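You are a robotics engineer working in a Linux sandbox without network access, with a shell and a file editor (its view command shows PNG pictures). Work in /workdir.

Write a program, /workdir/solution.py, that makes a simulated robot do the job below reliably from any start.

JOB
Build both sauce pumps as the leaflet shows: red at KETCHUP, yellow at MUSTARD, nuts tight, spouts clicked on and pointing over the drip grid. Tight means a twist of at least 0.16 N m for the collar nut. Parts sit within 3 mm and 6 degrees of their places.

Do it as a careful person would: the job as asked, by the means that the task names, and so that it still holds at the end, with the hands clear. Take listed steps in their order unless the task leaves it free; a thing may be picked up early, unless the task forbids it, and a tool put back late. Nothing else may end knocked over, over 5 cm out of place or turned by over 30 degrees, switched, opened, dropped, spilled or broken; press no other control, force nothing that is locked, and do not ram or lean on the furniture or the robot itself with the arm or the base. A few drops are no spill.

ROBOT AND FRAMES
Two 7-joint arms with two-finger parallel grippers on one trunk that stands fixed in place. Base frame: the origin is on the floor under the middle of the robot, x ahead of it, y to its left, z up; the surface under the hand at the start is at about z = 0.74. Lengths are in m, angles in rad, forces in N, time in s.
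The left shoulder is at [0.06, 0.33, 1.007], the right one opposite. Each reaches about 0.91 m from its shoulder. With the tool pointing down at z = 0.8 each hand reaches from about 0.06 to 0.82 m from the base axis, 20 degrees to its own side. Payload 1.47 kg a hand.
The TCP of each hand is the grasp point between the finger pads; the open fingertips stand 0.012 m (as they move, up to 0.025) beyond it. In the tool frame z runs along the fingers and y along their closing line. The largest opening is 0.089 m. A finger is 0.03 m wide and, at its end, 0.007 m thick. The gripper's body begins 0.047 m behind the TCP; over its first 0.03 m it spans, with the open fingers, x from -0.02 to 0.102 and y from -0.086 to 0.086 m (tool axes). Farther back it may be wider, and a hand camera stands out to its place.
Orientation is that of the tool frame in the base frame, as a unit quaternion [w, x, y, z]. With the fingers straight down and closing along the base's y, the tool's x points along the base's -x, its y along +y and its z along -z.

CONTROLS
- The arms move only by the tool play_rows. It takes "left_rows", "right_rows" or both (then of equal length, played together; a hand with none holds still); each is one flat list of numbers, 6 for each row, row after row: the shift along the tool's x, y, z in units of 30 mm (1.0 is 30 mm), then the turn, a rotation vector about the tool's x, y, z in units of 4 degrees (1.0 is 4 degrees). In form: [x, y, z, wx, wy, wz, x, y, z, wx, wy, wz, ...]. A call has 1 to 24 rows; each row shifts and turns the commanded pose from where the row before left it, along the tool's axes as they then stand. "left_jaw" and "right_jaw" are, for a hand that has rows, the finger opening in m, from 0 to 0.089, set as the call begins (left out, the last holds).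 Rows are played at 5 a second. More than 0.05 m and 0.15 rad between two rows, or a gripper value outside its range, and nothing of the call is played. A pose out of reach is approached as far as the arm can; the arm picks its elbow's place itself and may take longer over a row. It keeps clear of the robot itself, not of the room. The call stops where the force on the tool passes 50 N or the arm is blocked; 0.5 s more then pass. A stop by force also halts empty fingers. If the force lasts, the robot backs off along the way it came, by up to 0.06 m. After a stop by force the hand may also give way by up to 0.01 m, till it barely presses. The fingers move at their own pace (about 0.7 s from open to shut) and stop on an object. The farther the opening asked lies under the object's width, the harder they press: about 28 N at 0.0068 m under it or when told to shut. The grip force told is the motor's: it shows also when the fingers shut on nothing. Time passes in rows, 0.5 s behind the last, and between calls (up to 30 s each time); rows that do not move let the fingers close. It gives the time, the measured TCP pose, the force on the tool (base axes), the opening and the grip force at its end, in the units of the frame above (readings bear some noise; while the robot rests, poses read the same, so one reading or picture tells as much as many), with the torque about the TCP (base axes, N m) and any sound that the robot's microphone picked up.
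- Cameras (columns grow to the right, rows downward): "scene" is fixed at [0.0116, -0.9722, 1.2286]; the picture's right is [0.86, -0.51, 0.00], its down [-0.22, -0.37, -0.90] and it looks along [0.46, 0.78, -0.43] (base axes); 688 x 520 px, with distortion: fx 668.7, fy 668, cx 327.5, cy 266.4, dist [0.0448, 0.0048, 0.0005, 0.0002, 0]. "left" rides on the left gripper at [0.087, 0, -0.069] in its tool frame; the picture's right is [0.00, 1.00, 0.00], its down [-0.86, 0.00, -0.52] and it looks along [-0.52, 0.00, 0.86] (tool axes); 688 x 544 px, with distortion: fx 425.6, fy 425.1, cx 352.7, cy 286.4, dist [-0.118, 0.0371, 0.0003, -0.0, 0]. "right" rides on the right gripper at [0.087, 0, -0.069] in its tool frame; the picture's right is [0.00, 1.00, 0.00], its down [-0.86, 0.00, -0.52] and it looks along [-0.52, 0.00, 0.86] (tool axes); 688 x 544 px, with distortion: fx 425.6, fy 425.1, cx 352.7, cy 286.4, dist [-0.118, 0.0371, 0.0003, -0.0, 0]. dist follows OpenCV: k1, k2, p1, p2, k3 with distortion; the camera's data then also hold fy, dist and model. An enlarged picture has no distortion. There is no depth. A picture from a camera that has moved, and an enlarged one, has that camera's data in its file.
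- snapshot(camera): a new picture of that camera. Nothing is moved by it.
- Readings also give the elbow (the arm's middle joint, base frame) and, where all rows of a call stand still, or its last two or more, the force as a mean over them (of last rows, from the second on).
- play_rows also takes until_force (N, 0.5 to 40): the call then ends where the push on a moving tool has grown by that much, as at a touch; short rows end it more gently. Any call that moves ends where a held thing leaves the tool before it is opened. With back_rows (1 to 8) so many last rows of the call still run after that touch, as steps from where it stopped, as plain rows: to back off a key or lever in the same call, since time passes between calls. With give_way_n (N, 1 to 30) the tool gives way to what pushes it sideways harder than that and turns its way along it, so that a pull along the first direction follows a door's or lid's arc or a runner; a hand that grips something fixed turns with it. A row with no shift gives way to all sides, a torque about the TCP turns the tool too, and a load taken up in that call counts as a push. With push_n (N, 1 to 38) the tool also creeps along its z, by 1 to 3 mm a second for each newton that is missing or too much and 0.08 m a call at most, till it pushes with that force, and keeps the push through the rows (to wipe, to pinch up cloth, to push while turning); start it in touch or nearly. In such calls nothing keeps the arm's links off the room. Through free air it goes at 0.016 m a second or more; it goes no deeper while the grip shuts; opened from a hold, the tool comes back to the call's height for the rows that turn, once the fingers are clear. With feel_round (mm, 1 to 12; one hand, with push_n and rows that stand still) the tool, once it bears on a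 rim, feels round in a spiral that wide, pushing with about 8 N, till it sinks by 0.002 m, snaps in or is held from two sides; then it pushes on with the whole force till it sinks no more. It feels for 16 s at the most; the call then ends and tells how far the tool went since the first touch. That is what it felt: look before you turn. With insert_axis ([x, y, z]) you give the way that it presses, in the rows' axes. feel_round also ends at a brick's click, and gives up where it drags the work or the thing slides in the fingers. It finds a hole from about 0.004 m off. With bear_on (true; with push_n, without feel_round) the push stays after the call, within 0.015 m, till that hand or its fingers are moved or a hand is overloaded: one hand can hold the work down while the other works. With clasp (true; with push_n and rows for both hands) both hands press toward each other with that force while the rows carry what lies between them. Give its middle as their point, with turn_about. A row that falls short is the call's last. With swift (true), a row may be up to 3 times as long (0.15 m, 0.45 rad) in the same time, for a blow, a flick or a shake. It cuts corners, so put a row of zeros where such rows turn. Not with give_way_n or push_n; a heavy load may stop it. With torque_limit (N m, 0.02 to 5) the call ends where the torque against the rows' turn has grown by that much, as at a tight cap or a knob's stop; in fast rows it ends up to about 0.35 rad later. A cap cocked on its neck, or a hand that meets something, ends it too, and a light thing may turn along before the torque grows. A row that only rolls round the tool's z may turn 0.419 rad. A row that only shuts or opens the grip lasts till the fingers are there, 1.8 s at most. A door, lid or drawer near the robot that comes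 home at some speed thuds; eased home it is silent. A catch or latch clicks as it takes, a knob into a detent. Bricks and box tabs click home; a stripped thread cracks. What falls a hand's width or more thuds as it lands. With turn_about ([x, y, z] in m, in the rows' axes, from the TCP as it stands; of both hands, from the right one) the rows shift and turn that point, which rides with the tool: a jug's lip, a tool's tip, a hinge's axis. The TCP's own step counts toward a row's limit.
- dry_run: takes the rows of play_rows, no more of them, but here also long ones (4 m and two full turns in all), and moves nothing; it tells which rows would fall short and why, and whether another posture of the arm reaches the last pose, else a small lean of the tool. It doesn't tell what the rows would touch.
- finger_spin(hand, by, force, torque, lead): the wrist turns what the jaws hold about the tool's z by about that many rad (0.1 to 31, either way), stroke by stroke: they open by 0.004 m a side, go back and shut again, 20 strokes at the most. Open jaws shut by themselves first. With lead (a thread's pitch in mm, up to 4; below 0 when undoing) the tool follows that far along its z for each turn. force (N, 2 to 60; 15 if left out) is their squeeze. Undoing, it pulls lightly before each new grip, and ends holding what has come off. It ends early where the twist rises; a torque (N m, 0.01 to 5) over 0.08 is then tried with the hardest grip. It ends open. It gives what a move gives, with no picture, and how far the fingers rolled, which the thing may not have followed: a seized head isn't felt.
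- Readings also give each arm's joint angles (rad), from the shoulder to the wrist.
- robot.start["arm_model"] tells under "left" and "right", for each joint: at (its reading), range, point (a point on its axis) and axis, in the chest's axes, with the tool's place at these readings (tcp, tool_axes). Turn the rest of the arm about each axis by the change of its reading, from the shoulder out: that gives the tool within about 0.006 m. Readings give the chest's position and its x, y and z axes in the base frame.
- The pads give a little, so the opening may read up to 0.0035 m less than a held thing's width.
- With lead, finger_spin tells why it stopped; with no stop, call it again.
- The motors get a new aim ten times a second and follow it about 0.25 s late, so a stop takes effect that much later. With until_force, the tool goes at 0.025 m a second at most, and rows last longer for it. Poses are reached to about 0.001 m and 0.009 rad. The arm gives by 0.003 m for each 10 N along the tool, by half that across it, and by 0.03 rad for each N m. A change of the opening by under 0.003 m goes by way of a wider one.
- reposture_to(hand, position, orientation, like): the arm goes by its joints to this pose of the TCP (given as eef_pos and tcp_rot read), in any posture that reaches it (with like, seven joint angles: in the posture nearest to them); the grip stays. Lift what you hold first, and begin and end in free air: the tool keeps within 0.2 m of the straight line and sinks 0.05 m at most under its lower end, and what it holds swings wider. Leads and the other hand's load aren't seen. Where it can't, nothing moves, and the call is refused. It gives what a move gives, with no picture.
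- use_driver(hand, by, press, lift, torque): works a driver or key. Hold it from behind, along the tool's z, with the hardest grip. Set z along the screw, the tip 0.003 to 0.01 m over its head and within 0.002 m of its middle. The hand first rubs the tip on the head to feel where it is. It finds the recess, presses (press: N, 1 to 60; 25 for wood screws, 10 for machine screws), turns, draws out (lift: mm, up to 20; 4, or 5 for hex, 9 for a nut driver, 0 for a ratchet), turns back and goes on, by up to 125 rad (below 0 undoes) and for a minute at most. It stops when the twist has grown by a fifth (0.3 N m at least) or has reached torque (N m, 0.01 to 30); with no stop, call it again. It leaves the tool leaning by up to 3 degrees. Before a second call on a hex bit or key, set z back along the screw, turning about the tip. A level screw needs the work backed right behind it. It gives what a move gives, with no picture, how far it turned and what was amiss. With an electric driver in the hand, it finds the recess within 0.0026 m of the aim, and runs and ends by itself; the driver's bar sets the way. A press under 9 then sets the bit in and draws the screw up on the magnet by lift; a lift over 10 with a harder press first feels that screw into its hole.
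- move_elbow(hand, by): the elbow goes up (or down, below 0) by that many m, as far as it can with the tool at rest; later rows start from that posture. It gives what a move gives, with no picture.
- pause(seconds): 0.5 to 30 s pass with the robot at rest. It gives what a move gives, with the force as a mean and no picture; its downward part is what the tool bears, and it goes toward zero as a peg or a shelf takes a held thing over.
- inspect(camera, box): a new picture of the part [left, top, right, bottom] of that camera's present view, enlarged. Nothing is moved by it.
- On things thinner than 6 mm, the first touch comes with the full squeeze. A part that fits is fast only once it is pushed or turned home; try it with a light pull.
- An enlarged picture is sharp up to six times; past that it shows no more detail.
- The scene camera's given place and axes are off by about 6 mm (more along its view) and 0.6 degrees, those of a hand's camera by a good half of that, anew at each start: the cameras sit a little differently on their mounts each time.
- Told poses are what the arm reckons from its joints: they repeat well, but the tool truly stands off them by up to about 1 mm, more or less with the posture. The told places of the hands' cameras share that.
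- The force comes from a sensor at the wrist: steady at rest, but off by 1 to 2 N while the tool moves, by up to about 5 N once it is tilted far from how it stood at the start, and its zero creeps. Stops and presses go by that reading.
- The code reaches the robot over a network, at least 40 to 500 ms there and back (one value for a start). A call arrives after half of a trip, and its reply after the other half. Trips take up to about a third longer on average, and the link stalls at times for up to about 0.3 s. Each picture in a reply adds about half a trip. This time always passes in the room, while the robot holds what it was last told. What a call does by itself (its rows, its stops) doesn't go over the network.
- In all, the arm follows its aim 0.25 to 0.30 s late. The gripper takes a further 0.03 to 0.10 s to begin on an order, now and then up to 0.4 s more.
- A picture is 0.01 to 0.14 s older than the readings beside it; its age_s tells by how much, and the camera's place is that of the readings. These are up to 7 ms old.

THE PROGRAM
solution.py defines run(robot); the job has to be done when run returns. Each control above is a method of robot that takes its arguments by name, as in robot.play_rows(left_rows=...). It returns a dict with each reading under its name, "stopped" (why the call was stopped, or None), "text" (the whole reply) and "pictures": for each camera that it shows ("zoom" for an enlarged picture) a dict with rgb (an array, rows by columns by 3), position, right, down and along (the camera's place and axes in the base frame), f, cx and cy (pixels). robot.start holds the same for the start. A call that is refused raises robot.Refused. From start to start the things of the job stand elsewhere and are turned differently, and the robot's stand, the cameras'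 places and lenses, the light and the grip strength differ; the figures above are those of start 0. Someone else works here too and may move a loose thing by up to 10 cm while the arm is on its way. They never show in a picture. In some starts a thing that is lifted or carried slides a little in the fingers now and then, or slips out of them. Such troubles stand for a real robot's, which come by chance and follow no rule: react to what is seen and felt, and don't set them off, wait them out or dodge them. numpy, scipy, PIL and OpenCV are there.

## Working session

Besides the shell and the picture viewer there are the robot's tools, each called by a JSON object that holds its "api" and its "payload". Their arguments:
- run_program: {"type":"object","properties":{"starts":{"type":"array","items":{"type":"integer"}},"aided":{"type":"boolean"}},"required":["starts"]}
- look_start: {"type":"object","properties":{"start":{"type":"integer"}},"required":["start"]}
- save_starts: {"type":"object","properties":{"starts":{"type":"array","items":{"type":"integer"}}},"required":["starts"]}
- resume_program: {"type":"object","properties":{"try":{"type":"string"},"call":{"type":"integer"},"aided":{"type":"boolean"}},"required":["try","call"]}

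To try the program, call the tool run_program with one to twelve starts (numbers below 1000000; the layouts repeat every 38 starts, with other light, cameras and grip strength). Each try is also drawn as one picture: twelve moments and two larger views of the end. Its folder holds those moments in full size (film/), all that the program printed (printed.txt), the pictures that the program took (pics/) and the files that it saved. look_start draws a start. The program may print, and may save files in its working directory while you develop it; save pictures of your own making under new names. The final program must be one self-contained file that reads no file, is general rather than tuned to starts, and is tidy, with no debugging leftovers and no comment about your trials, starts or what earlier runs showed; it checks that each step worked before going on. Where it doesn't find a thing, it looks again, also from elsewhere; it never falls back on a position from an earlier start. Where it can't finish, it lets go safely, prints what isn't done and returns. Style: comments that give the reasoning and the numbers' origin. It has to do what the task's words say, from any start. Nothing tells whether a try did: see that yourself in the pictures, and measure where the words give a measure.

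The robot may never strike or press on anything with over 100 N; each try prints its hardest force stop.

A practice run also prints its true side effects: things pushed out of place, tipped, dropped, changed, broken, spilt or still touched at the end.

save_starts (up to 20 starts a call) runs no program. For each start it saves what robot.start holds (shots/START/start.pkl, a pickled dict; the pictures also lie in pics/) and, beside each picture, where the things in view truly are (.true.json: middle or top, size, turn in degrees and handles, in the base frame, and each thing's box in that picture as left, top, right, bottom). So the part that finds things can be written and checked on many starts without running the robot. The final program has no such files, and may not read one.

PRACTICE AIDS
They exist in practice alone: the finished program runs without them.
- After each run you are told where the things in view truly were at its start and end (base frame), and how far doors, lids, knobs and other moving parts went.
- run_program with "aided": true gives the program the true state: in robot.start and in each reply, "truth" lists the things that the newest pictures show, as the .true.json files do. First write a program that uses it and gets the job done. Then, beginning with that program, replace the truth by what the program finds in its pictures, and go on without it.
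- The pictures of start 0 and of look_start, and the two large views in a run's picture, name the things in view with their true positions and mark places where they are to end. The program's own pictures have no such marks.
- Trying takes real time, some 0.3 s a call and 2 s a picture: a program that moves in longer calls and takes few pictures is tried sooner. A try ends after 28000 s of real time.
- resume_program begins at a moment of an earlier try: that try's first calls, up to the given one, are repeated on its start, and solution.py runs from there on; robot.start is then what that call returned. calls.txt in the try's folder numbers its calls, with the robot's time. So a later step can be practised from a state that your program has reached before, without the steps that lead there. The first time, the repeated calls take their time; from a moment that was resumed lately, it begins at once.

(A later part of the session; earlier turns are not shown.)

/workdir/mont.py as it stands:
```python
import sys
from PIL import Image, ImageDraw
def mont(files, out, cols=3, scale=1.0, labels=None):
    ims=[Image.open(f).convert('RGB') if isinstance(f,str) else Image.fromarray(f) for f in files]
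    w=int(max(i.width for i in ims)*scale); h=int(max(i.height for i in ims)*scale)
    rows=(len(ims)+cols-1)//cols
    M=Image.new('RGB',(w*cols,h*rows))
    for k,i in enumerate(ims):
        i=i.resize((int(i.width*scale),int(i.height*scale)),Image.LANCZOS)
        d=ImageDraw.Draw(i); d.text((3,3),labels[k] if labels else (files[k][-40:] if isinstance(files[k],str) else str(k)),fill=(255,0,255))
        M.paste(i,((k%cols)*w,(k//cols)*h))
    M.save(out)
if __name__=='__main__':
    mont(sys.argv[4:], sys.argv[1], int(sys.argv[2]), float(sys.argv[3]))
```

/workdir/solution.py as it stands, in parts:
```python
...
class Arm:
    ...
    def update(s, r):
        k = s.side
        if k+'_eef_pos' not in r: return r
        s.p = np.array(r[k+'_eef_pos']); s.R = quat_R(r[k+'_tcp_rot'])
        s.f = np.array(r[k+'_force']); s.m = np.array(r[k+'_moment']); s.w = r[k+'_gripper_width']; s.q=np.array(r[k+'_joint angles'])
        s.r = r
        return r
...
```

{"api": "run_program", "payload": {"starts": [0,17,10]}}

```text
start 0: the program ran to its end; ended at 56 s after 41 calls; force stops 0; side effects: none; picture: runs/006_start0/film.png
truly, at the start (base frame, m): sauce pump stand middle [0.436, -0.043, 0.773], turned 178.0 degrees; drip grid middle [0.298, -0.385, 0.753], turned -90.0 degrees; red sauce jar middle [0.525, 0.265, 0.794], turned -90.0 degrees; pump lid middle [0.528, 0.135, 0.755], turned 11.0 degrees; pump cylinder middle [0.448, 0.423, 0.796], turned 96.0 degrees; valve ball middle [0.289, 0.177, 0.752], turned -41.0 degrees; return spring middle [0.527, 0.363, 0.767], turned -23.0 degrees; red-tipped plunger middle [0.43, 0.232, 0.794], turned -90.0 degrees; portion ring middle [0.293, 0.347, 0.747], turned -145.0 degrees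; yellow sauce jar middle [0.525, -0.445, 0.794], turned -90.0 degrees; pump lid middle [0.525, -0.325, 0.755], turned -90.0 degrees; pump cylinder middle [0.426, -0.582, 0.796], turned -167.0 degrees; valve ball middle [0.557, -0.567, 0.748], turned 130.0 degrees; return spring middle [0.215, -0.36, 0.767], turned -135.0 degrees; yellow-tipped plunger middle [0.43, -0.412, 0.794], turned -90.0 degrees; portion ring middle [0.365, -0.415, 0.751], turned -90.0 degrees
truly, at the end (base frame, m): sauce pump stand middle [0.436, -0.043, 0.773], turned 178.0 degrees; drip grid middle [0.298, -0.385, 0.753], turned -90.0 degrees; red sauce jar middle [0.525, 0.265, 0.794], turned -90.0 degrees; pump lid middle [0.528, 0.135, 0.755], turned 11.0 degrees; pump cylinder middle [0.448, 0.423, 0.796], turned 96.0 degrees; valve ball middle [0.289, 0.177, 0.752], turned -41.0 degrees; return spring middle [0.527, 0.363, 0.767], turned -23.0 degrees; red-tipped plunger middle [0.43, 0.232, 0.794], turned -90.0 degrees; portion ring middle [0.293, 0.347, 0.747], turned -145.0 degrees; yellow sauce jar middle [0.525, -0.445, 0.794], turned -90.0 degrees; pump lid middle [0.525, -0.325, 0.755], turned -90.0 degrees; pump cylinder middle [0.426, -0.582, 0.796], turned -167.0 degrees; valve ball middle [0.557, -0.567, 0.748], turned 130.0 degrees; return spring middle [0.215, -0.36, 0.767], turned -135.0 degrees; yellow-tipped plunger middle [0.43, -0.412, 0.794], turned -90.0 degrees; portion ring middle [0.365, -0.415, 0.751], turned -90.0 degrees
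 0.3 -0.1] m [-0.04  0.04 -0.01] q [ 0.942  1.984 -2.621  2.046  1.559  2.67   3.065]
up right p [ 0.4568 -0.2383  0.9866] w 0.0888 f [ 0.  -0.5  0.1] m [0.08 0.   0.  ] q [ 0.946  1.988 -2.618  2.04   1.555  2.674  3.054]
touch right p [ 0.4495 -0.2362  0.9653] w 0.06 f [-0.1 -0.6  0.3] m [ 0.08 -0.01 -0.01] q [ 0.988  2.054 -2.588  2.112  1.574  2.665  3.06 ]
['right hand out of reach, approached as far as the arm can: row 1 (row 1: joint 2, 7 at its end (1 is at the shoulder); short by 0.031 m and 0.0 rad)', "right joints allow a turn about the tool's z of: [0.0, -6.109]"]
rest right p [ 0.4495 -0.2362  0.9652] w 0.06 f [-0.1 -0.1  0.4] m [ 0.   -0.01  0.  ] q [ 0.988  2.056 -2.59   2.11   1.574  2.665  3.06 ]
up right p [ 0.4478 -0.2352  0.9602] w 0.06 f [0.2 0.2 0. ] m [-0.03  0.04  0.  ] q [ 1.023  2.056 -2.557  2.126  1.564  2.641  3.065]
touch right p [ 0.4439 -0.234   0.9484] w 0.03 f [0.3 0.  0. ] m [ 0.    0.05 -0.01] q [ 1.098  2.054 -2.487  2.15   1.538  2.587  3.056]
['right hand out of reach, approached as far as the arm can: row 1 (row 1: joint 2, 7 at its end (1 is at the shoulder); short by 0.04 m and 0.0 rad)', "right joints allow a turn about the tool's z of: [0.0, -6.109]"]
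rest right p [ 0.444  -0.234   0.9485] w 0.03 f [0.2 0.3 0.3] m [-0.04  0.03 -0.01] q [ 1.098  2.054 -2.489  2.149  1.538  2.587  3.056]
up right p [ 0.4424 -0.233   0.9445] w 0.03 f [ 0.3 -0.1  0.3] m [ 0.02  0.05 -0.01] q [ 1.124  2.054 -2.466  2.162  1.532  2.569  3.061]
touch right p [ 0.4392 -0.2323  0.9325] w 0.0 f [-0.1 -0.4  0.1] m [ 0.05 -0.01  0.  ] q [ 1.19   2.056 -2.403  2.196  1.525  2.52   3.067]
['right hand out of reach, approached as far as the arm can: row 1 (row 1: joint 2, 7 at its end (1 is at the shoulder); short by 0.037 m and 0.0 rad)', "right joints allow a turn about the tool's z of: [0.0, -6.109]"]
rest right p [ 0.4392 -0.2324  0.9325] w 0.0 f [-0.1 -0.1 -0.2] m [ 0.02 -0.01 -0.01] q [ 1.19   2.056 -2.403  2.196  1.525  2.52   3.067]
up right p [ 0.4376 -0.2313  0.9292] w 0.0 f [ 0.4  0.2 -0.1] m [-0.04  0.06 -0.01] q [ 1.196  2.059 -2.396  2.197  1.527  2.524  3.06 ]
far right p [ 0.4501 -0.2009  1.0593] w 0.0 f [ 0.2  0.  -0.1] m [-0.01  0.03  0.  ] q [ 0.963  1.763 -2.683  1.815  1.454  2.712  3.06 ]
["right hand out of reach, approached as far as the arm can: row 1 (row 1: the arm would meet the robot's body; short by 0.009 m and 0.0 rad)", "right joints allow a turn about the tool's z of: [0.0, -6.283]"] None
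40.29496502876282 55.9

start 17: the program ran to its end; ended at 19 s after 15 calls; force stops 0; side effects: none; picture: runs/006_start17/film.png
truly, at the start (base frame, m): sauce pump stand middle [0.68, -0.133, 0.773], turned 0.0 degrees; drip grid middle [0.485, -0.417, 0.753], turned -91.0 degrees; red sauce jar middle [0.717, 0.172, 0.794], turned -94.0 degrees; pump lid middle [0.71, 0.052, 0.755], turned -94.0 degrees; pump cylinder middle [0.611, 0.306, 0.796], turned -1.0 degrees; valve ball middle [0.476, 0.172, 0.752], turned -76.0 degrees; return spring middle [0.507, 0.087, 0.771], turned 177.0 degrees; red-tipped plunger middle [0.62, 0.144, 0.794], turned -94.0 degrees; portion ring middle [0.904, 0.21, 0.747], turned 52.0 degrees; yellow sauce jar middle [0.634, -0.665, 0.79], turned 13.0 degrees; pump lid middle [0.721, -0.352, 0.755], turned 44.0 degrees; pump cylinder middle [0.748, -0.486, 0.8], turned 176.0 degrees; valve ball middle [0.484, -0.221, 0.748], turned 30.0 degrees; return spring middle [0.462, -0.096, 0.767], turned 17.0 degrees; yellow-tipped plunger middle [0.616, -0.447, 0.794], turned -91.0 degrees; portion ring middle [0.462, -0.169, 0.747], turned 13.0 degrees
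truly, at the end (base frame, m): sauce pump stand middle [0.68, -0.133, 0.773], turned 0.0 degrees; drip grid middle [0.485, -0.417, 0.753], turned -91.0 degrees; red sauce jar middle [0.717, 0.172, 0.794], turned -94.0 degrees; pump lid middle [0.71, 0.052, 0.755], turned -94.0 degrees; pump cylinder middle [0.611, 0.306, 0.796], turned -1.0 degrees; valve ball middle [0.476, 0.172, 0.752], turned -76.0 degrees; return spring middle [0.507, 0.087, 0.771], turned 177.0 degrees; red-tipped plunger middle [0.62, 0.144, 0.794], turned -94.0 degrees; portion ring middle [0.904, 0.21, 0.747], turned 52.0 degrees; yellow sauce jar middle [0.634, -0.665, 0.79], turned 13.0 degrees; pump lid middle [0.721, -0.352, 0.755], turned 44.0 degrees; pump cylinder middle [0.748, -0.486, 0.8], turned 176.0 degrees; valve ball middle [0.484, -0.221, 0.748], turned 30.0 degrees; return spring middle [0.462, -0.096, 0.767], turned 17.0 degrees; yellow-tipped plunger middle [0.616, -0.447, 0.794], turned -91.0 degrees; portion ring middle [0.462, -0.169, 0.747], turned 13.0 degrees
 left p [0.42   0.3896 1.0602] w 0.0889 f [-0.1  0.2 -0.2] m [-0.03 -0.01  0.  ] q [ 1.215 -0.855 -0.915  2.103 -0.644  1.637 -2.381]
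 right p [ 0.42   -0.5289  1.0605] w 0.0889 f [ 0.1 -0.2 -0.1] m [0.03 0.01 0.  ] q [ 1.173 -0.974 -1.051  1.941 -0.813  1.751 -2.635]
["left joints allow a turn about the tool's z of: [1.222, -6.109]", "right joints allow a turn about the tool's z of: [6.283, -0.698]"]
 left p [0.5498 0.2401 1.0605] w 0.0889 f [-0.1  0.2 -0.2] m [-0.03 -0.01  0.  ] q [ 1.403  0.22  -1.353  1.696  0.218  1.398 -1.553]
 right p [ 0.55   -0.3816  1.0581] w 0.0889 f [-0.2 -0.1 -0.2] m [ 0.02 -0.03  0.  ] q [ 1.714 -0.442 -1.538  1.705 -0.447  1.464 -1.342]
["left joints allow a turn about the tool's z of: [1.571, -5.236]", "right joints allow a turn about the tool's z of: [4.538, -2.094]"]
 left p [0.6201 0.3902 1.0587] w 0.0889 f [0.2 0.  0.2] m [-0.01  0.02  0.  ] q [ 0.766  0.67  -1.353  1.347  0.654  1.618 -0.494]
 right p [ 0.6199 -0.5304  1.0612] w 0.0889 f [ 0.  -0.2 -0.1] m [0.03 0.   0.  ] q [ 2.204 -0.602 -2.182  1.168 -0.487  1.595 -0.082]
["left joints allow a turn about the tool's z of: [2.793, -3.665]", "right joints allow a turn about the tool's z of: [3.316, -3.142]"]
 left p [0.5791 0.1105 1.0603] w 0.0889 f [ 0.2  0.  -0.1] m [-0.01  0.02 -0.01] q [ 1.293  0.712 -1.417  1.347  0.705  1.637 -0.017]
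 right p [ 0.5806 -0.25    1.0606] w 0.0889 f [ 0.1 -0.2  0.3] m [0.04 0.01 0.  ] q [ 2.347 -0.333 -1.998  1.559 -0.307  1.449  0.367]
["left joints allow a turn about the tool's z of: [3.316, -3.316]", "right joints allow a turn about the tool's z of: [2.793, -3.84]"]
 left p [0.6002 0.2998 1.0603] w 0.0889 f [ 0.1  0.  -0.1] m [-0.01  0.01  0.  ] q [ 1.061  0.834 -1.649  1.442  0.843  1.716  1.101]
 right p [ 0.5996 -0.4387  1.0585] w 0.0889 f [ 0.  -0.1 -0.2] m [0.03 0.   0.  ] q [ 2.292 -0.339 -2.334  1.456 -0.237  1.449  1.522]
["left joints allow a turn about the tool's z of: [4.538, -2.094]", "right joints allow a turn about the tool's z of: [1.571, -5.061]"]
19.7932710647583 18.2

start 10: the program ran to its end; ended at 18 s after 15 calls; force stops 0; side effects: none; picture: runs/006_start10/film.png
truly, at the start (base frame, m): sauce pump stand middle [0.582, -0.133, 0.773], turned -99.0 degrees; drip grid middle [0.504, -0.425, 0.753], turned -89.0 degrees; red sauce jar middle [0.725, 0.215, 0.794], turned -90.0 degrees; pump lid middle [0.725, 0.095, 0.755], turned -90.0 degrees; pump cylinder middle [0.49, 0.302, 0.796], turned -20.0 degrees; valve ball middle [0.433, -0.211, 0.748], turned 7.0 degrees; return spring middle [0.486, 0.204, 0.771], turned -45.0 degrees; red-tipped plunger middle [0.63, 0.182, 0.794], turned -90.0 degrees; portion ring middle [0.86, 0.173, 0.747], turned 4.0 degrees; yellow sauce jar middle [0.732, -0.48, 0.794], turned -89.0 degrees; pump lid middle [0.73, -0.36, 0.755], turned -89.0 degrees; pump cylinder middle [0.671, -0.658, 0.796], turned -174.0 degrees; valve ball middle [0.44, -0.087, 0.748], turned 127.0 degrees; return spring middle [0.766, -0.233, 0.767], turned 36.0 degrees; yellow-tipped plunger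 middle [0.637, -0.449, 0.794], turned -89.0 degrees; portion ring middle [0.53, -0.637, 0.747], turned -13.0 degrees
truly, at the end (base frame, m): sauce pump stand middle [0.582, -0.133, 0.773], turned -99.0 degrees; drip grid middle [0.504, -0.425, 0.753], turned -89.0 degrees; red sauce jar middle [0.725, 0.215, 0.794], turned -90.0 degrees; pump lid middle [0.725, 0.095, 0.755], turned -90.0 degrees; pump cylinder middle [0.49, 0.302, 0.796], turned -20.0 degrees; valve ball middle [0.433, -0.211, 0.748], turned 7.0 degrees; return spring middle [0.486, 0.204, 0.771], turned -45.0 degrees; red-tipped plunger middle [0.63, 0.182, 0.794], turned -90.0 degrees; portion ring middle [0.86, 0.173, 0.747], turned 4.0 degrees; yellow sauce jar middle [0.732, -0.48, 0.794], turned -89.0 degrees; pump lid middle [0.73, -0.36, 0.755], turned -89.0 degrees; pump cylinder middle [0.671, -0.658, 0.796], turned -174.0 degrees; valve ball middle [0.44, -0.087, 0.748], turned 127.0 degrees; return spring middle [0.766, -0.233, 0.767], turned 36.0 degrees; yellow-tipped plunger middle [0.637, -0.449, 0.794], turned -89.0 degrees; portion ring middle [0.53, -0.637, 0.747], turned -13.0 degrees
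 left p [0.4203 0.3898 1.0605] w 0.0888 f [-0.4  0.2 -0.2] m [-0.03 -0.07 -0.01] q [ 0.977 -0.665 -0.833  2.124 -0.476  1.511 -2.543]
 right p [ 0.4201 -0.5294  1.0592] w 0.0888 f [-0.1  0.1  0.3] m [-0.01 -0.01  0.  ] q [ 1.094 -0.874 -1.065  1.96  -0.744  1.67  -2.698]
["left joints allow a turn about the tool's z of: [1.222, -6.109]", "right joints allow a turn about the tool's z of: [6.283, -0.698]"]
 left p [0.5494 0.2399 1.0601] w 0.0888 f [-0.1  0.4  0. ] m [-0.06 -0.02  0.  ] q [ 0.984  0.091 -0.843  1.702  0.07   1.379 -1.442]
 right p [ 0.5496 -0.3816  1.0596] w 0.0888 f [-0.2  0.   0.4] m [ 0.   -0.03  0.  ] q [ 1.723 -0.288 -1.649  1.71  -0.291  1.417 -1.452]
["left joints allow a turn about the tool's z of: [1.571, -5.061]", "right joints allow a turn about the tool's z of: [4.538, -2.094]"]
 left p [0.6196 0.3897 1.0604] w 0.0888 f [-0.3  0.4 -0.2] m [-0.05 -0.04  0.01] q [ 0.667  0.506 -1.084  1.361  0.442  1.534 -0.377]
 right p [ 0.6203 -0.5297  1.0595] w 0.0888 f [-0.1  0.2  0.2] m [-0.03 -0.01  0.  ] q [ 2.232 -0.586 -2.243  1.168 -0.44   1.583 -0.103]
["left joints allow a turn about the tool's z of: [2.793, -3.665]", "right joints allow a turn about the tool's z of: [3.316, -3.142]"]
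 left p [0.5802 0.1107 1.0592] w 0.0888 f [ 0.   0.5 -0.2] m [-0.08 -0.01  0.01] q [ 1.159  0.497 -1.061  1.363  0.433  1.524  0.134]
 right p [ 0.5807 -0.2507  1.0589] w 0.0888 f [-0.2  0.1  0.3] m [-0.02 -0.03  0.  ] q [ 2.388 -0.302 -2.065  1.569 -0.272  1.433  0.344]
["left joints allow a turn about the tool's z of: [3.316, -3.142]", "right joints allow a turn about the tool's z of: [2.793, -3.84]"]
 left p [0.5994 0.2997 1.0609] w 0.0888 f [-0.3  0.4 -0.1] m [-0.07 -0.05  0.  ] q [ 1.066  0.583 -1.407  1.48   0.574  1.552  1.248]
 right p [ 0.6    -0.4391  1.0602] w 0.0888 f [0.3 0.1 0.2] m [-0.02  0.05  0.  ] q [ 2.332 -0.337 -2.379  1.44  -0.23   1.463  1.52 ]
["left joints allow a turn about the tool's z of: [4.538, -2.094]", "right joints allow a turn about the tool's z of: [1.571, -4.887]"]
19.43633198738098 17.3
```

```bash
cd /workdir; ls runs; d=$(ls -d runs/*start17 | tail -1); python3 mont.py v/a.png 4 0.75 $(ls $d/pics/*left.png) $(ls $d/pics/*right.png);  sed -n 16,24p $(ls -d runs/*start0 | tail -1)/printed.txt | cut -c1-150
```

```text
002_start0
003_start0
004_start0
005_start0
006_start0
006_start10
006_start17
20.367549180984497 19.5
a right p [ 0.4647 -0.2437  1.0146] w 0.0888 f [-0.3  0.1  0.5] m [-0.01 -0.04  0.  ] q [ 1.011  1.848 -2.546  1.974  1.463  2.562  3.065]
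zero right p [ 0.4643 -0.2439  1.0151] w 0.0888 f [ 0.2 -0.4  0.2] m [0.05 0.04 0.  ] q [ 1.009  1.843 -2.543  1.972  1.463  2.566  3.061]
zero right p [ 0.4643 -0.2439  1.0151] w 0.0888 f [ 0.  -0.1  0.6] m [0.01 0.01 0.  ] q [ 1.009  1.843 -2.545  1.972  1.463  2.566  3.061]
zero right p [ 0.4643 -0.2439  1.0151] w 0.0888 f [ 0.4 -0.2  0.3] m [0.01 0.07 0.  ] q [ 1.009  1.843 -2.545  1.972  1.463  2.566  3.061]
touch right p [ 0.4577 -0.2391  0.9895] w 0.0888 f [0.3 0.  0.1] m [-0.02  0.06 -0.01] q [ 0.944  1.984 -2.621  2.046  1.559  2.67   3.065]
['right hand out of reach, approached as far as the arm can: row 1 (row 1: joint 7 at its end (1 is at the shoulder); short by 0.04 m and 0.0 rad)', "
rest right p [ 0.4577 -0.2391  0.9896] w 0.0888 f [ 0.2  0.3 -0.1] m [-0.04  0.04 -0.01] q [ 0.942  1.984 -2.621  2.046  1.559  2.67   3.065]
up right p [ 0.4568 -0.2383  0.9866] w 0.0888 f [ 0.  -0.5  0.1] m [0.08 0.   0.  ] q [ 0.946  1.988 -2.618  2.04   1.555  2.674  3.054]
```

View /workdir/v/a.png

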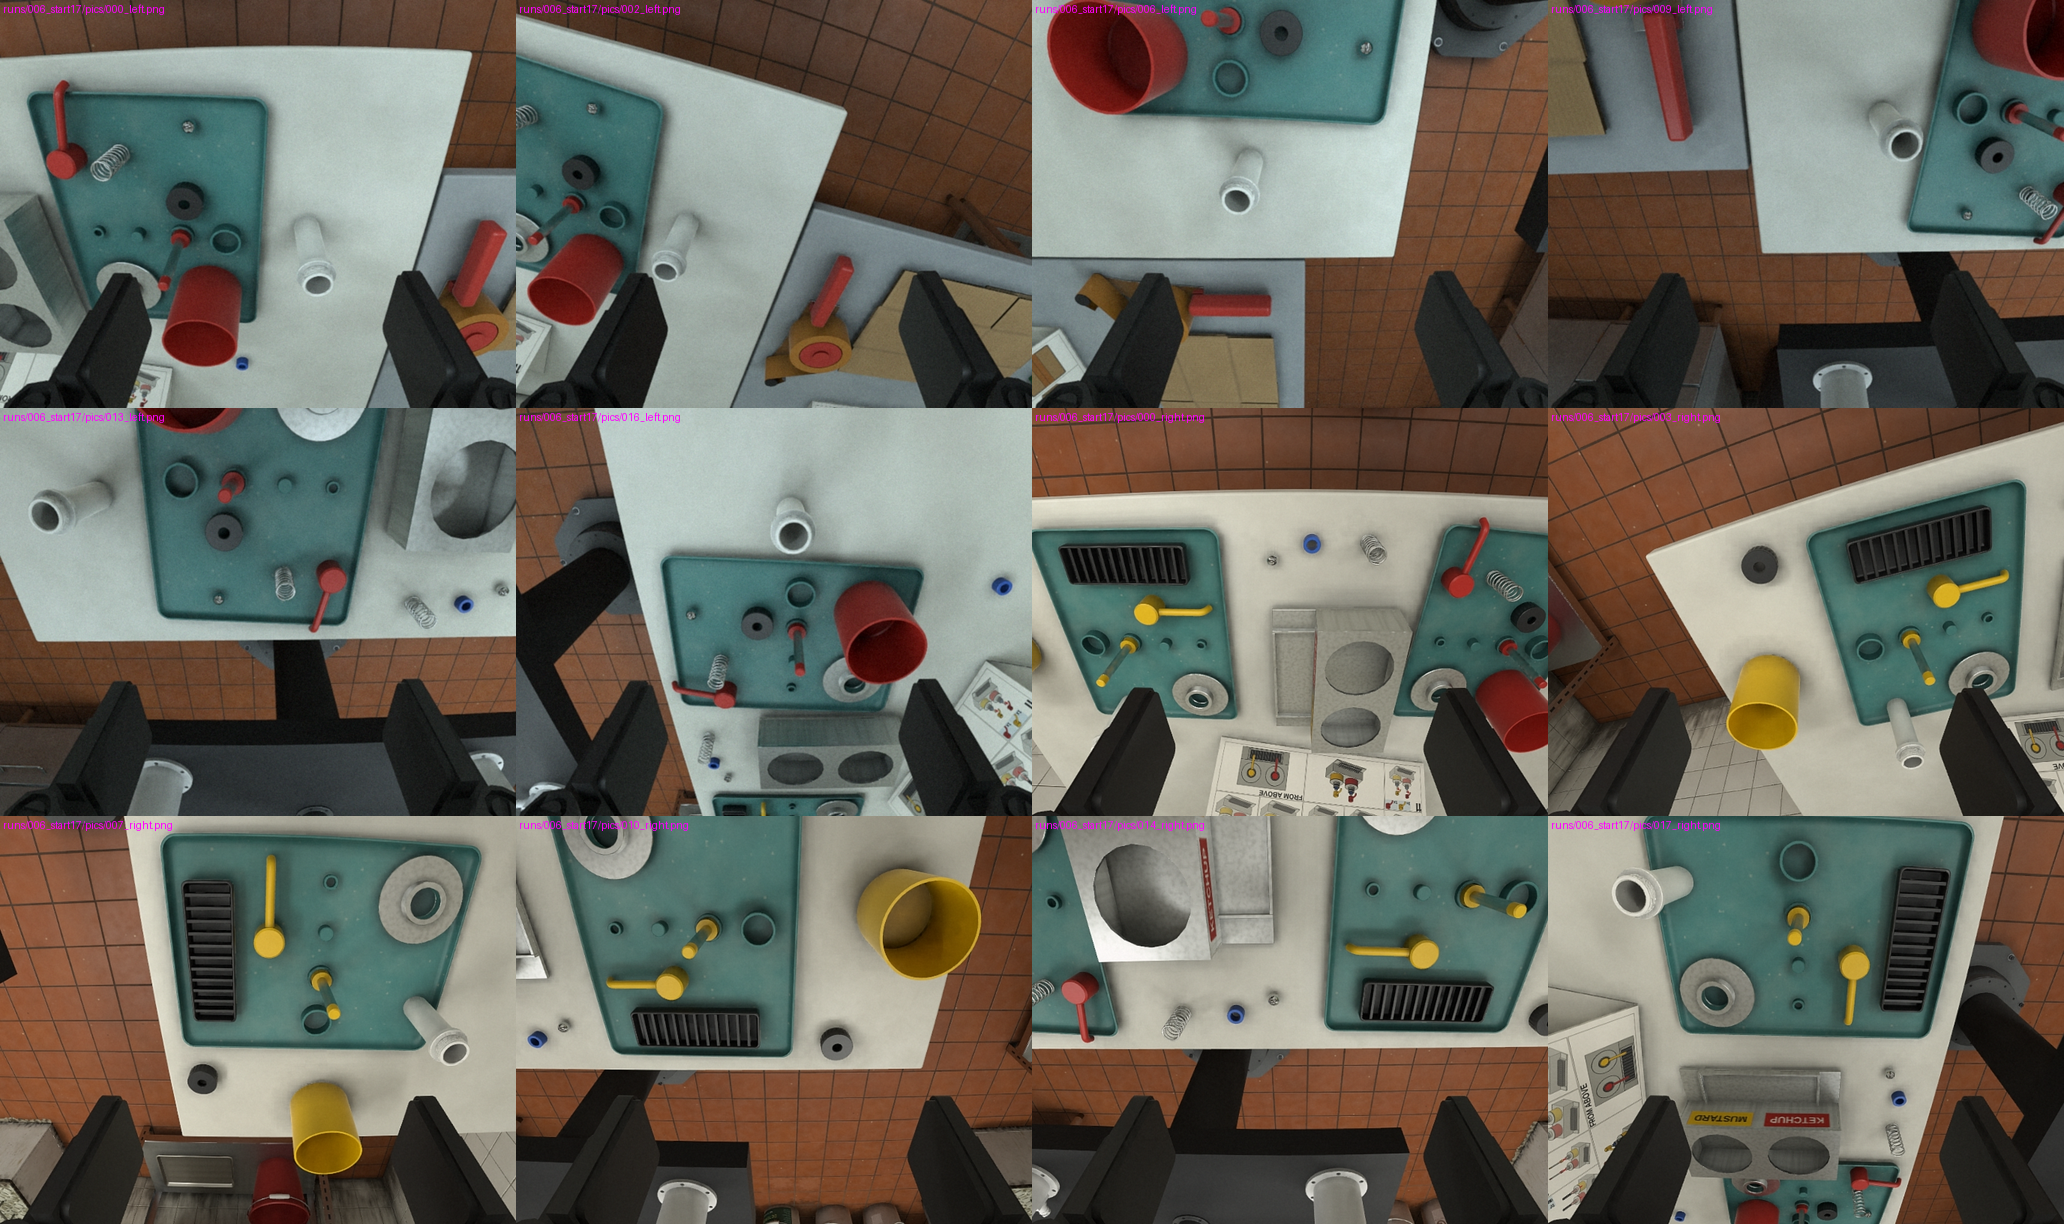

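```bash
cd /workdir; cat > dev/core0.py <<'EOF'
import time
import cv2
import numpy as np
from scipy.spatial.transform import Rotation
LOG = open('log.txt', 'w')
np.set_printoptions(precision=4, suppress=True, linewidth=200)
def log(*a):
    print(*a, file=LOG, flush=True)
def extra(r):
    return [l for l in r['text'].split('\n') if not l.startswith(('left_','right_','chest','t:')) and 'joints allow' not in l]
UP = np.array([0.0, 0.0, 1.0])
def turn(v):
    return cv2.Rodrigues(np.asarray(v, float))[0]
def rotvec(R):
    return Rotation.from_matrix(R).as_rotvec()
def wrap(a):
    return (a + np.pi) % (2 * np.pi) - np.pi
def aim(heading, tilt=0.0):
    c, s = np.cos(tilt), np.sin(tilt)
    return turn(heading * UP) @ np.array([[c, 0, s], [0, -1, 0], [s, 0, -c]])

class Hand:
    def __init__(self, robot, side):
        self.robot, self.side = robot, side
        m = robot.start['arm_model'][side]
        chest = np.array(robot.start['chest position'])
        self.q0, self.points, self.axes = np.array(m['at']), np.array(m['point']) + chest, np.array(m['axis'])
        self.tcp0, self.R0 = np.array(m['tcp']) + chest, np.array(m['tool_axes']).T
        self.limits = np.array(m['range'])
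        self.shoulder = self.points[0]
        self.read(robot.start)
        self.resync()
    def read(self, r):
        k = self.side
        self.p = np.array(r[k + '_eef_pos'])
        self.R = Rotation.from_quat(np.roll(r[k + '_tcp_rot'], -1)).as_matrix()
        self.force, self.moment = np.array(r[k + '_force']), np.array(r[k + '_moment'])
        self.width, self.q = r[k + '_gripper_width'], np.array(r[k + '_joint angles'])
        self.grip = r[k + '_finger_force']
        self.r = r
        return r
    def resync(self):
        self.aim_p, self.aim_R = self.p.copy(), self.R.copy()
    def forward(self, q):
        R, t = np.eye(3), np.zeros(3)
        pts, axs = [], []
        for point, axis, d in zip(self.points, self.axes, q - self.q0):
            pts.append(R @ point + t); axs.append(R @ axis)
            step = turn(axis * d)
            R, t = R @ step, t + R @ (point - step @ point)
        return R @ self.tcp0 + t, R @ self.R0, np.array(pts), np.array(axs)
    def bearing(self, p):
        return np.arctan2(p[1] - self.shoulder[1], p[0] - self.shoulder[0])
    def posture(self, p, R):
        free = [0, 1, 3, 4, 5, 6]
        sense = self.axes[0, 2]
        b = self.bearing(p - 0.25 * R[:, 2])
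        q = np.array([sense * b, 0.0, 0.0, 2.0, 0.0, 1.1, -sense * wrap(np.arctan2(R[1, 0], R[0, 0]) - b)])
        for _ in range(40):
            p1, R1, pts, axs = self.forward(q)
            e = np.r_[p - p1, 0.3 * rotvec(R @ R1.T)]
            if np.linalg.norm(e) < 1e-4:
                return q
            J = np.c_[np.cross(axs, p1 - pts), 0.3 * axs][free].T
            d = J.T @ np.linalg.solve(J @ J.T + 1e-4 * np.eye(6), e)
            q[free] += d / max(1.0, np.abs(d).max() / 0.4)
        return None
    def swing(self, p, R):
        q = self.posture(np.array(p), R)
        quat = np.roll(Rotation.from_matrix(R).as_quat(), 1)
        r = self.read(self.robot.reposture_to(hand=self.side, position=[float(x) for x in p], orientation=quat.tolist(), like=q.tolist()))
        self.aim_p, self.aim_R = np.array(p, float), R.copy()
        self.show('swing', q)
        return r
    def line(self, p, R=None, jaw=None, step=0.04, still=0, tag='line', **kw):
        p = np.array(p, float); R = self.aim_R if R is None else R
        rv = rotvec(self.aim_R.T @ R)
        n = max(1, int(np.ceil(max(np.linalg.norm(p - self.aim_p) / step, np.linalg.norm(rv) / 0.12))))
        rows = [np.r_[(self.aim_R @ turn(rv * i / n)).T @ (p - self.aim_p) / n / 0.03, rv / n / np.radians(4)] for i in range(n)] + [np.zeros(6)] * still
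        a = {self.side + '_rows': np.ravel(rows).tolist()}
        if jaw is not None: a[self.side + '_jaw'] = float(jaw)
        r = self.read(self.robot.play_rows(**a, **kw))
        self.aim_p, self.aim_R = p, R.copy()
        self.show(tag)
        if r['stopped'] or kw or 'out of reach' in r['text']: self.resync()
        return r
    def show(self, tag, *more):
        log(f"{self.r['t']:.1f}", tag, self.side[0], self.p, 'err', ((self.p - self.aim_p)*1e3).round(1), (rotvec(self.R@self.aim_R.T)*1e3).round(0), 'w', self.width, self.grip, 'f', self.force, 'm', self.moment, 'q', self.q.round(2), *[m.round(2) for m in more], self.r['stopped'] or '', *extra(self.r))
EOF
cat > dev/e5.py <<'EOF'
def run(robot):
    L, R = Hand(robot,'left'), Hand(robot,'right')
    def cam_at(H, c, tilt, dh=0):
        Rm = aim(H.bearing(c)+dh, tilt)
        H.swing(np.array(c)-Rm@[0.087,0,-0.069], Rm)
    cam_at(L,[0.45,0.33,1.18],0.35); L.line(L.aim_p); L.line(L.aim_p)
    cam_at(R,[0.45,-0.5,1.18],0.35)
    cam_at(R,[0.75,-0.5,1.18],0.5)
    R.swing([0.42,-0.18,0.95], aim(0))
    R.line([0.42,-0.18,0.82]); R.line(R.aim_p); R.line(R.aim_p)
    R.line([0.42,-0.18,0.95]); R.line([0.42,-0.18,0.82]); R.line([0.42,-0.18,0.95]); R.line([0.42,-0.18,0.82], still=3)
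    R.line([0.42,-0.18,0.82], aim(np.pi/2))
    for w in (0.089,0.06,0.03,0.0):
        R.line([0.42,-0.18,0.775], jaw=w, still=3)
        R.line([0.42,-0.18,0.74], until_force=3, tag='touch')
        R.line(R.aim_p, still=2, tag='rest')
        R.line([0.42,-0.18,0.78], still=2)
    R.line([0.42,-0.18,0.97], aim(0))
    R.swing([0.7,-0.40,0.97], aim(0))
    R.line([0.80,-0.40,0.97], step=0.005)
    R.line([0.6,-0.40,0.97], aim(0))
    R.swing([0.23,-0.36,0.97], aim(0))
    R.line([0.215,-0.36,0.86], aim(0))
EOF
cat dev/core0.py dev/e5.py > solution.py
```

```text
(no output)
```

{"api": "run_program", "payload": {"starts": [0]}}

```text
start 0: the program ran to its end; ended at 76 s after 36 calls; force stops 0; side effects: none; picture: runs/007_start0/film.png
truly, at the start (base frame, m): sauce pump stand middle [0.436, -0.043, 0.773], turned 178.0 degrees; drip grid middle [0.298, -0.385, 0.753], turned -90.0 degrees; red sauce jar middle [0.525, 0.265, 0.794], turned -90.0 degrees; pump lid middle [0.528, 0.135, 0.755], turned 11.0 degrees; pump cylinder middle [0.448, 0.423, 0.796], turned 96.0 degrees; valve ball middle [0.289, 0.177, 0.752], turned -41.0 degrees; return spring middle [0.527, 0.363, 0.767], turned -23.0 degrees; red-tipped plunger middle [0.43, 0.232, 0.794], turned -90.0 degrees; portion ring middle [0.293, 0.347, 0.747], turned -145.0 degrees; yellow sauce jar middle [0.525, -0.445, 0.794], turned -90.0 degrees; pump lid middle [0.525, -0.325, 0.755], turned -90.0 degrees; pump cylinder middle [0.426, -0.582, 0.796], turned -167.0 degrees; valve ball middle [0.557, -0.567, 0.748], turned 130.0 degrees; return spring middle [0.215, -0.36, 0.767], turned -135.0 degrees; yellow-tipped plunger middle [0.43, -0.412, 0.794], turned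 -90.0 degrees; portion ring middle [0.365, -0.415, 0.751], turned -90.0 degrees
truly, at the end (base frame, m): sauce pump stand middle [0.436, -0.043, 0.773], turned 178.0 degrees; drip grid middle [0.298, -0.385, 0.753], turned -90.0 degrees; red sauce jar middle [0.525, 0.265, 0.794], turned -90.0 degrees; pump lid middle [0.528, 0.135, 0.755], turned 11.0 degrees; pump cylinder middle [0.448, 0.423, 0.796], turned 96.0 degrees; return spring middle [0.527, 0.363, 0.767], turned -23.0 degrees; red-tipped plunger middle [0.43, 0.232, 0.794], turned -90.0 degrees; portion ring middle [0.293, 0.347, 0.747], turned -145.0 degrees; yellow sauce jar middle [0.525, -0.445, 0.794], turned -90.0 degrees; pump lid middle [0.525, -0.325, 0.755], turned -90.0 degrees; pump cylinder middle [0.426, -0.582, 0.796], turned -167.0 degrees; valve ball middle [0.557, -0.567, 0.748], turned 130.0 degrees; return spring middle [0.215, -0.36, 0.767], turned -135.0 degrees; yellow-tipped plunger middle [0.43, -0.412, 0.794], turned -90.0 degrees; portion ring middle [0.365, -0.415, 0.751], turned -90.0 degrees; collar nut middle [0.32, 0.247, 0.753], turned 167.0 degrees
```

```bash
cd /workdir; d=$(ls -d runs/* | tail -1); ls $d; cat $d/log.txt | sed 's/  */ /g; s/ m \[[^]]*\]//'
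```

```text
calls.txt
film
film.png
log.txt
pics
printed.txt
solution.py
4.2 swing l [0.3918 0.33 1.0853] err [-0.1 -0. -0.1] [2. 2. 1.] w 0.0888 0.0 f [ 0.4 0. -0.3] q [ 0. -0.79 0. 2.47 -0. 1.12 0. ] [ 0. -0.8 0. 2.47 -0. 1.12 0. ] 
5.3 line l [0.3919 0.3301 1.0852] err [-0. 0.1 -0.2] [ 2. 2. -1.] w 0.0888 0.1 f [ 0.5 -0.1 -0.4] q [ 0. -0.79 0. 2.47 -0. 1.12 0. ] 
6.5 line l [0.3919 0.3301 1.0852] err [-0. 0.1 -0.2] [ 2. 2. -1.] w 0.0888 0.1 f [ 0.5 -0.1 -0.4] q [ 0. -0.79 0. 2.47 -0. 1.12 0. ] 
10.5 swing r [ 0.3962 -0.4769 1.0855] err [-0.6 -0.1 0.1] [2. 4. 0.] w 0.0888 0.0 f [0.3 0.5 0.3] q [-0.4 -0.66 -0.01 2.4 -0.01 1.06 0. ] [-0.41 -0.66 0. 2.4 0. 1.06 0. ] 
13.5 swing r [ 0.7075 -0.4907 1.0786] err [-0.5 -1.1 0.9] [ 1. -3. 2.] w 0.0888 0.1 f [0. 0.1 0.7] q [-0.29 0.28 0.06 1.56 -0.02 0.8 0.01] [-0.24 0.28 0. 1.56 0. 0.8 0. ] 
15.5 swing r [ 0.4184 -0.1798 0.9509] err [-1.6 0.2 0.9] [-2. -6. 2.] w 0.0888 0.0 f [-0.9 0.3 0.3] q [ 0.37 -0.26 0.02 2.36 0. 1.04 0.39] [ 0.39 -0.25 0. 2.35 0. 1.04 0.39] 
18.0 line r [ 0.4206 -0.1802 0.8207] err [ 0.6 -0.2 0.7] [2. 2. 0.] w 0.0888 0.1 f [0. 0. 0.1] q [ 0.36 -0. 0.03 2.52 0. 0.62 0.39] 
19.1 line r [ 0.4205 -0.1802 0.8207] err [ 0.5 -0.2 0.7] [2. 2. 0.] w 0.0888 0.1 f [0.1 0.1 0.4] q [ 0.36 -0. 0.03 2.52 0. 0.62 0.39] 
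20.2 line r [ 0.4205 -0.1802 0.8207] err [ 0.5 -0.2 0.7] [2. 2. 0.] w 0.0888 0.0 f [0.4 0. 0.3] q [ 0.36 -0. 0.03 2.52 0. 0.62 0.39] 
21.9 line r [ 0.4194 -0.1797 0.9502] err [-0.6 0.3 0.2] [4. 0. 0.] w 0.0888 0.0 f [ 0.4 -0.1 0.1] q [ 0.36 -0.25 0.04 2.35 0.01 1.04 0.39] 
23.8 line r [ 0.4198 -0.1802 0.8203] err [-0.2 -0.2 0.3] [2. 4. 0.] w 0.0888 0.1 f [ 0. 0.2 -0.5] q [ 0.35 -0. 0.04 2.52 0. 0.62 0.39] 
25.5 line r [ 0.4196 -0.1799 0.9502] err [-0.4 0.1 0.2] [4. 0. 0.] w 0.0888 0.1 f [-0.2 -0.2 -0.1] q [ 0.34 -0.25 0.05 2.35 0.02 1.04 0.38] 
27.8 line r [ 0.4204 -0.1801 0.8203] err [ 0.4 -0.1 0.3] [2. 2. 0.] w 0.0888 0.0 f [0.1 0.3 0.2] q [ 0.34 -0. 0.06 2.52 0. 0.62 0.39] 
31.6 line r [ 0.4205 -0.18 0.8205] err [0.5 0. 0.5] [0. 0. 0.] w 0.0888 0.0 f [0. 0.1 0. ] q [ 0.33 -0. 0.07 2.52 0. 0.62 -1.18] 
33.4 line r [ 0.4197 -0.1797 0.7758] err [-0.3 0.3 0.8] [ 0. 0. -1.] w 0.0888 0.0 f [0. 0. 0.3] q [ 0.33 0.12 0.07 2.54 -0.02 0.48 -1.16] 
35.7 touch r [ 0.4204 -0.1796 0.7524] err [ 0.4 0.4 12.4] [ 0. 0. -1.] w 0.0888 0.1 f [ 0.1 -0.1 0.2] q [ 0.33 0.2 0.06 2.54 -0.03 0.4 -1.15] stopped in row 1 (right hand): the force on the tool changed by as much as was asked; the commanded pose now lies on the row's line, as far along as the tool got stopped in row 1 (right hand): the force on the tool changed by as much as was asked; the commanded pose now lies on the row's line, as far along as the tool got
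38.0 rest r [ 0.4204 -0.1798 0.7523] err [ 0. -0.2 -0.1] [0. 0. 0.] w 0.0888 0.9 f [0.5 1.4 2.4] q [ 0.33 0.2 0.06 2.54 -0.03 0.4 -1.15] 
39.6 line r [ 0.4191 -0.1805 0.7794] err [-0.9 -0.5 -0.6] [0. 0. 0.] w 0.0888 0.2 f [0.1 0.4 0.5] q [ 0.32 0.11 0.07 2.54 -0.02 0.49 -1.16] 
41.3 line r [ 0.4191 -0.1805 0.7736] err [-0.9 -0.5 -1.4] [0. 0. 0.] w 0.06 0.2 f [ 0.2 -0.1 0. ] q [ 0.32 0.13 0.07 2.54 -0.02 0.47 -1.16] 
43.1 touch r [ 0.4196 -0.1805 0.7613] err [-0.4 -0.5 21.3] [0. 0. 0.] w 0.06 0.2 f [-0.2 -0.1 1.6] q [ 0.32 0.17 0.07 2.54 -0.03 0.43 -1.15] stopped in row 1 (right hand): the force on the tool changed by as much as was asked; the commanded pose now lies on the row's line, as far along as the tool got stopped in row 1 (right hand): the force on the tool changed by as much as was asked; the commanded pose now lies on the row's line, as far along as the tool got
44.6 rest r [ 0.4196 -0.1805 0.7613] err [0. 0. 0.] [0. 0. 0.] w 0.06 0.3 f [0. 0.3 0.9] q [ 0.32 0.17 0.07 2.54 -0.03 0.43 -1.15] 
46.1 line r [ 0.4199 -0.1802 0.7797] err [-0.1 -0.2 -0.3] [0. 0. 0.] w 0.06 0.1 f [ 0.1 -0.2 0.2] q [ 0.32 0.11 0.08 2.54 -0.02 0.49 -1.16] 
47.8 line r [ 0.4199 -0.1801 0.7744] err [-0.1 -0.1 -0.6] [0. 0. 0.] w 0.03 0.0 f [0.4 0.2 0.4] q [ 0.32 0.13 0.08 2.54 -0.02 0.47 -1.16] 
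49.5 touch r [ 0.4201 -0.1801 0.765 ] err [ 0.1 -0.1 25. ] [0. 0. 0.] w 0.03 0.1 f [0.3 0.1 0.5] q [ 0.32 0.16 0.08 2.54 -0.03 0.44 -1.15] stopped in row 1 (right hand): the force on the tool changed by as much as was asked; the commanded pose now lies on the row's line, as far along as the tool got stopped in row 1 (right hand): the force on the tool changed by as much as was asked; the commanded pose now lies on the row's line, as far along as the tool got
51.0 rest r [ 0.4201 -0.1801 0.765 ] err [0. 0. 0.] [0. 0. 0.] w 0.03 0.0 f [0.4 0.2 0.5] q [ 0.32 0.16 0.08 2.54 -0.03 0.44 -1.15] 
52.5 line r [ 0.42 -0.1795 0.7798] err [ 0. 0.5 -0.2] [0. 0. 0.] w 0.03 0.0 f [0.1 0.2 0.4] q [ 0.31 0.11 0.08 2.54 -0.02 0.49 -1.16] 
54.2 line r [ 0.42 -0.1793 0.775 ] err [0. 0.7 0. ] [0. 0. 0.] w 0.0 22.4 f [ 0.1 -0.5 -0.3] q [ 0.31 0.13 0.08 2.54 -0.02 0.48 -1.16] 
55.9 touch r [ 0.4197 -0.1801 0.7642] err [-0.3 -0.1 24.2] [0. 3. 0.] w 0.0 22.5 f [ 0.1 -0.1 1.1] q [ 0.31 0.16 0.08 2.54 -0.03 0.44 -1.15] stopped in row 1 (right hand): the force on the tool changed by as much as was asked; the commanded pose now lies on the row's line, as far along as the tool got stopped in row 1 (right hand): the force on the tool changed by as much as was asked; the commanded pose now lies on the row's line, as far along as the tool got
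57.4 rest r [ 0.4197 -0.18 0.7642] err [0. 0.1 0. ] [-0. -3. -0.] w 0.0 22.4 f [0.4 0.2 0.1] q [ 0.31 0.16 0.08 2.54 -0.03 0.44 -1.15] 
58.9 line r [ 0.4198 -0.1795 0.7798] err [-0.2 0.5 -0.2] [-0. -3. -0.] w 0.0 22.8 f [ 0.2 0.1 -0.1] q [ 0.31 0.11 0.08 2.54 -0.02 0.49 -1.16] 
62.7 line r [ 0.4199 -0.18 0.9705] err [-0.1 0. 0.5] [-2. -6. 4.] w 0.0 22.8 f [ 0. -0.3 -0.3] q [ 0.22 -0.28 0.16 2.31 0.04 1.09 0.35] 
65.0 swing r [ 0.6999 -0.4007 0.9698] err [-0.1 -0.7 -0.2] [ 2. -2. 2.] w 0.0 22.3 f [-0.6 0.2 0. ] q [-0.11 0.64 0. 1.14 0. 1.36 -0.11] [-0.11 0.64 0. 1.14 0. 1.36 -0.11] 
68.2 line r [ 0.7473 -0.4001 0.9688] err [-52.7 -0.1 -1.2] [ 2. -4. 2.] w 0.0 22.6 f [ 0.2 0. -0.6] q [-0.1 1.1 -0.02 0.33 0.02 1.7 -0.11] right hand out of reach, approached as far as the arm can: row 11 (row 11: the arm is stretched; short by 0.006 m and 0.0 rad)
71.0 line r [ 0.6005 -0.3991 0.9708] err [0.5 0.9 0.8] [-4. 4. 2.] w 0.0 23.2 f [ 0.2 0.2 -0.3] q [-0.13 0.25 -0. 1.71 -0. 1.18 -0.13] 
73.7 swing r [ 0.2305 -0.3595 0.9693] err [ 0.5 0.5 -0.7] [0. 2. 2.] w 0.0 22.8 f [0.2 0.1 0. ] q [-0.16 -1.18 -0. 2.83 -0. 1.49 -0.17] [-0.18 -1.18 0. 2.83 0. 1.49 -0.18] 
75.5 line r [ 0.2155 -0.3598 0.8596] err [ 0.5 0.2 -0.4] [6. 0. 2.] w 0.0 22.6 f [ 0.4 -0.1 0. ] q [ 0.11 -1.34 -0.4 3.16 -0.4 1.32 0.11] 
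```

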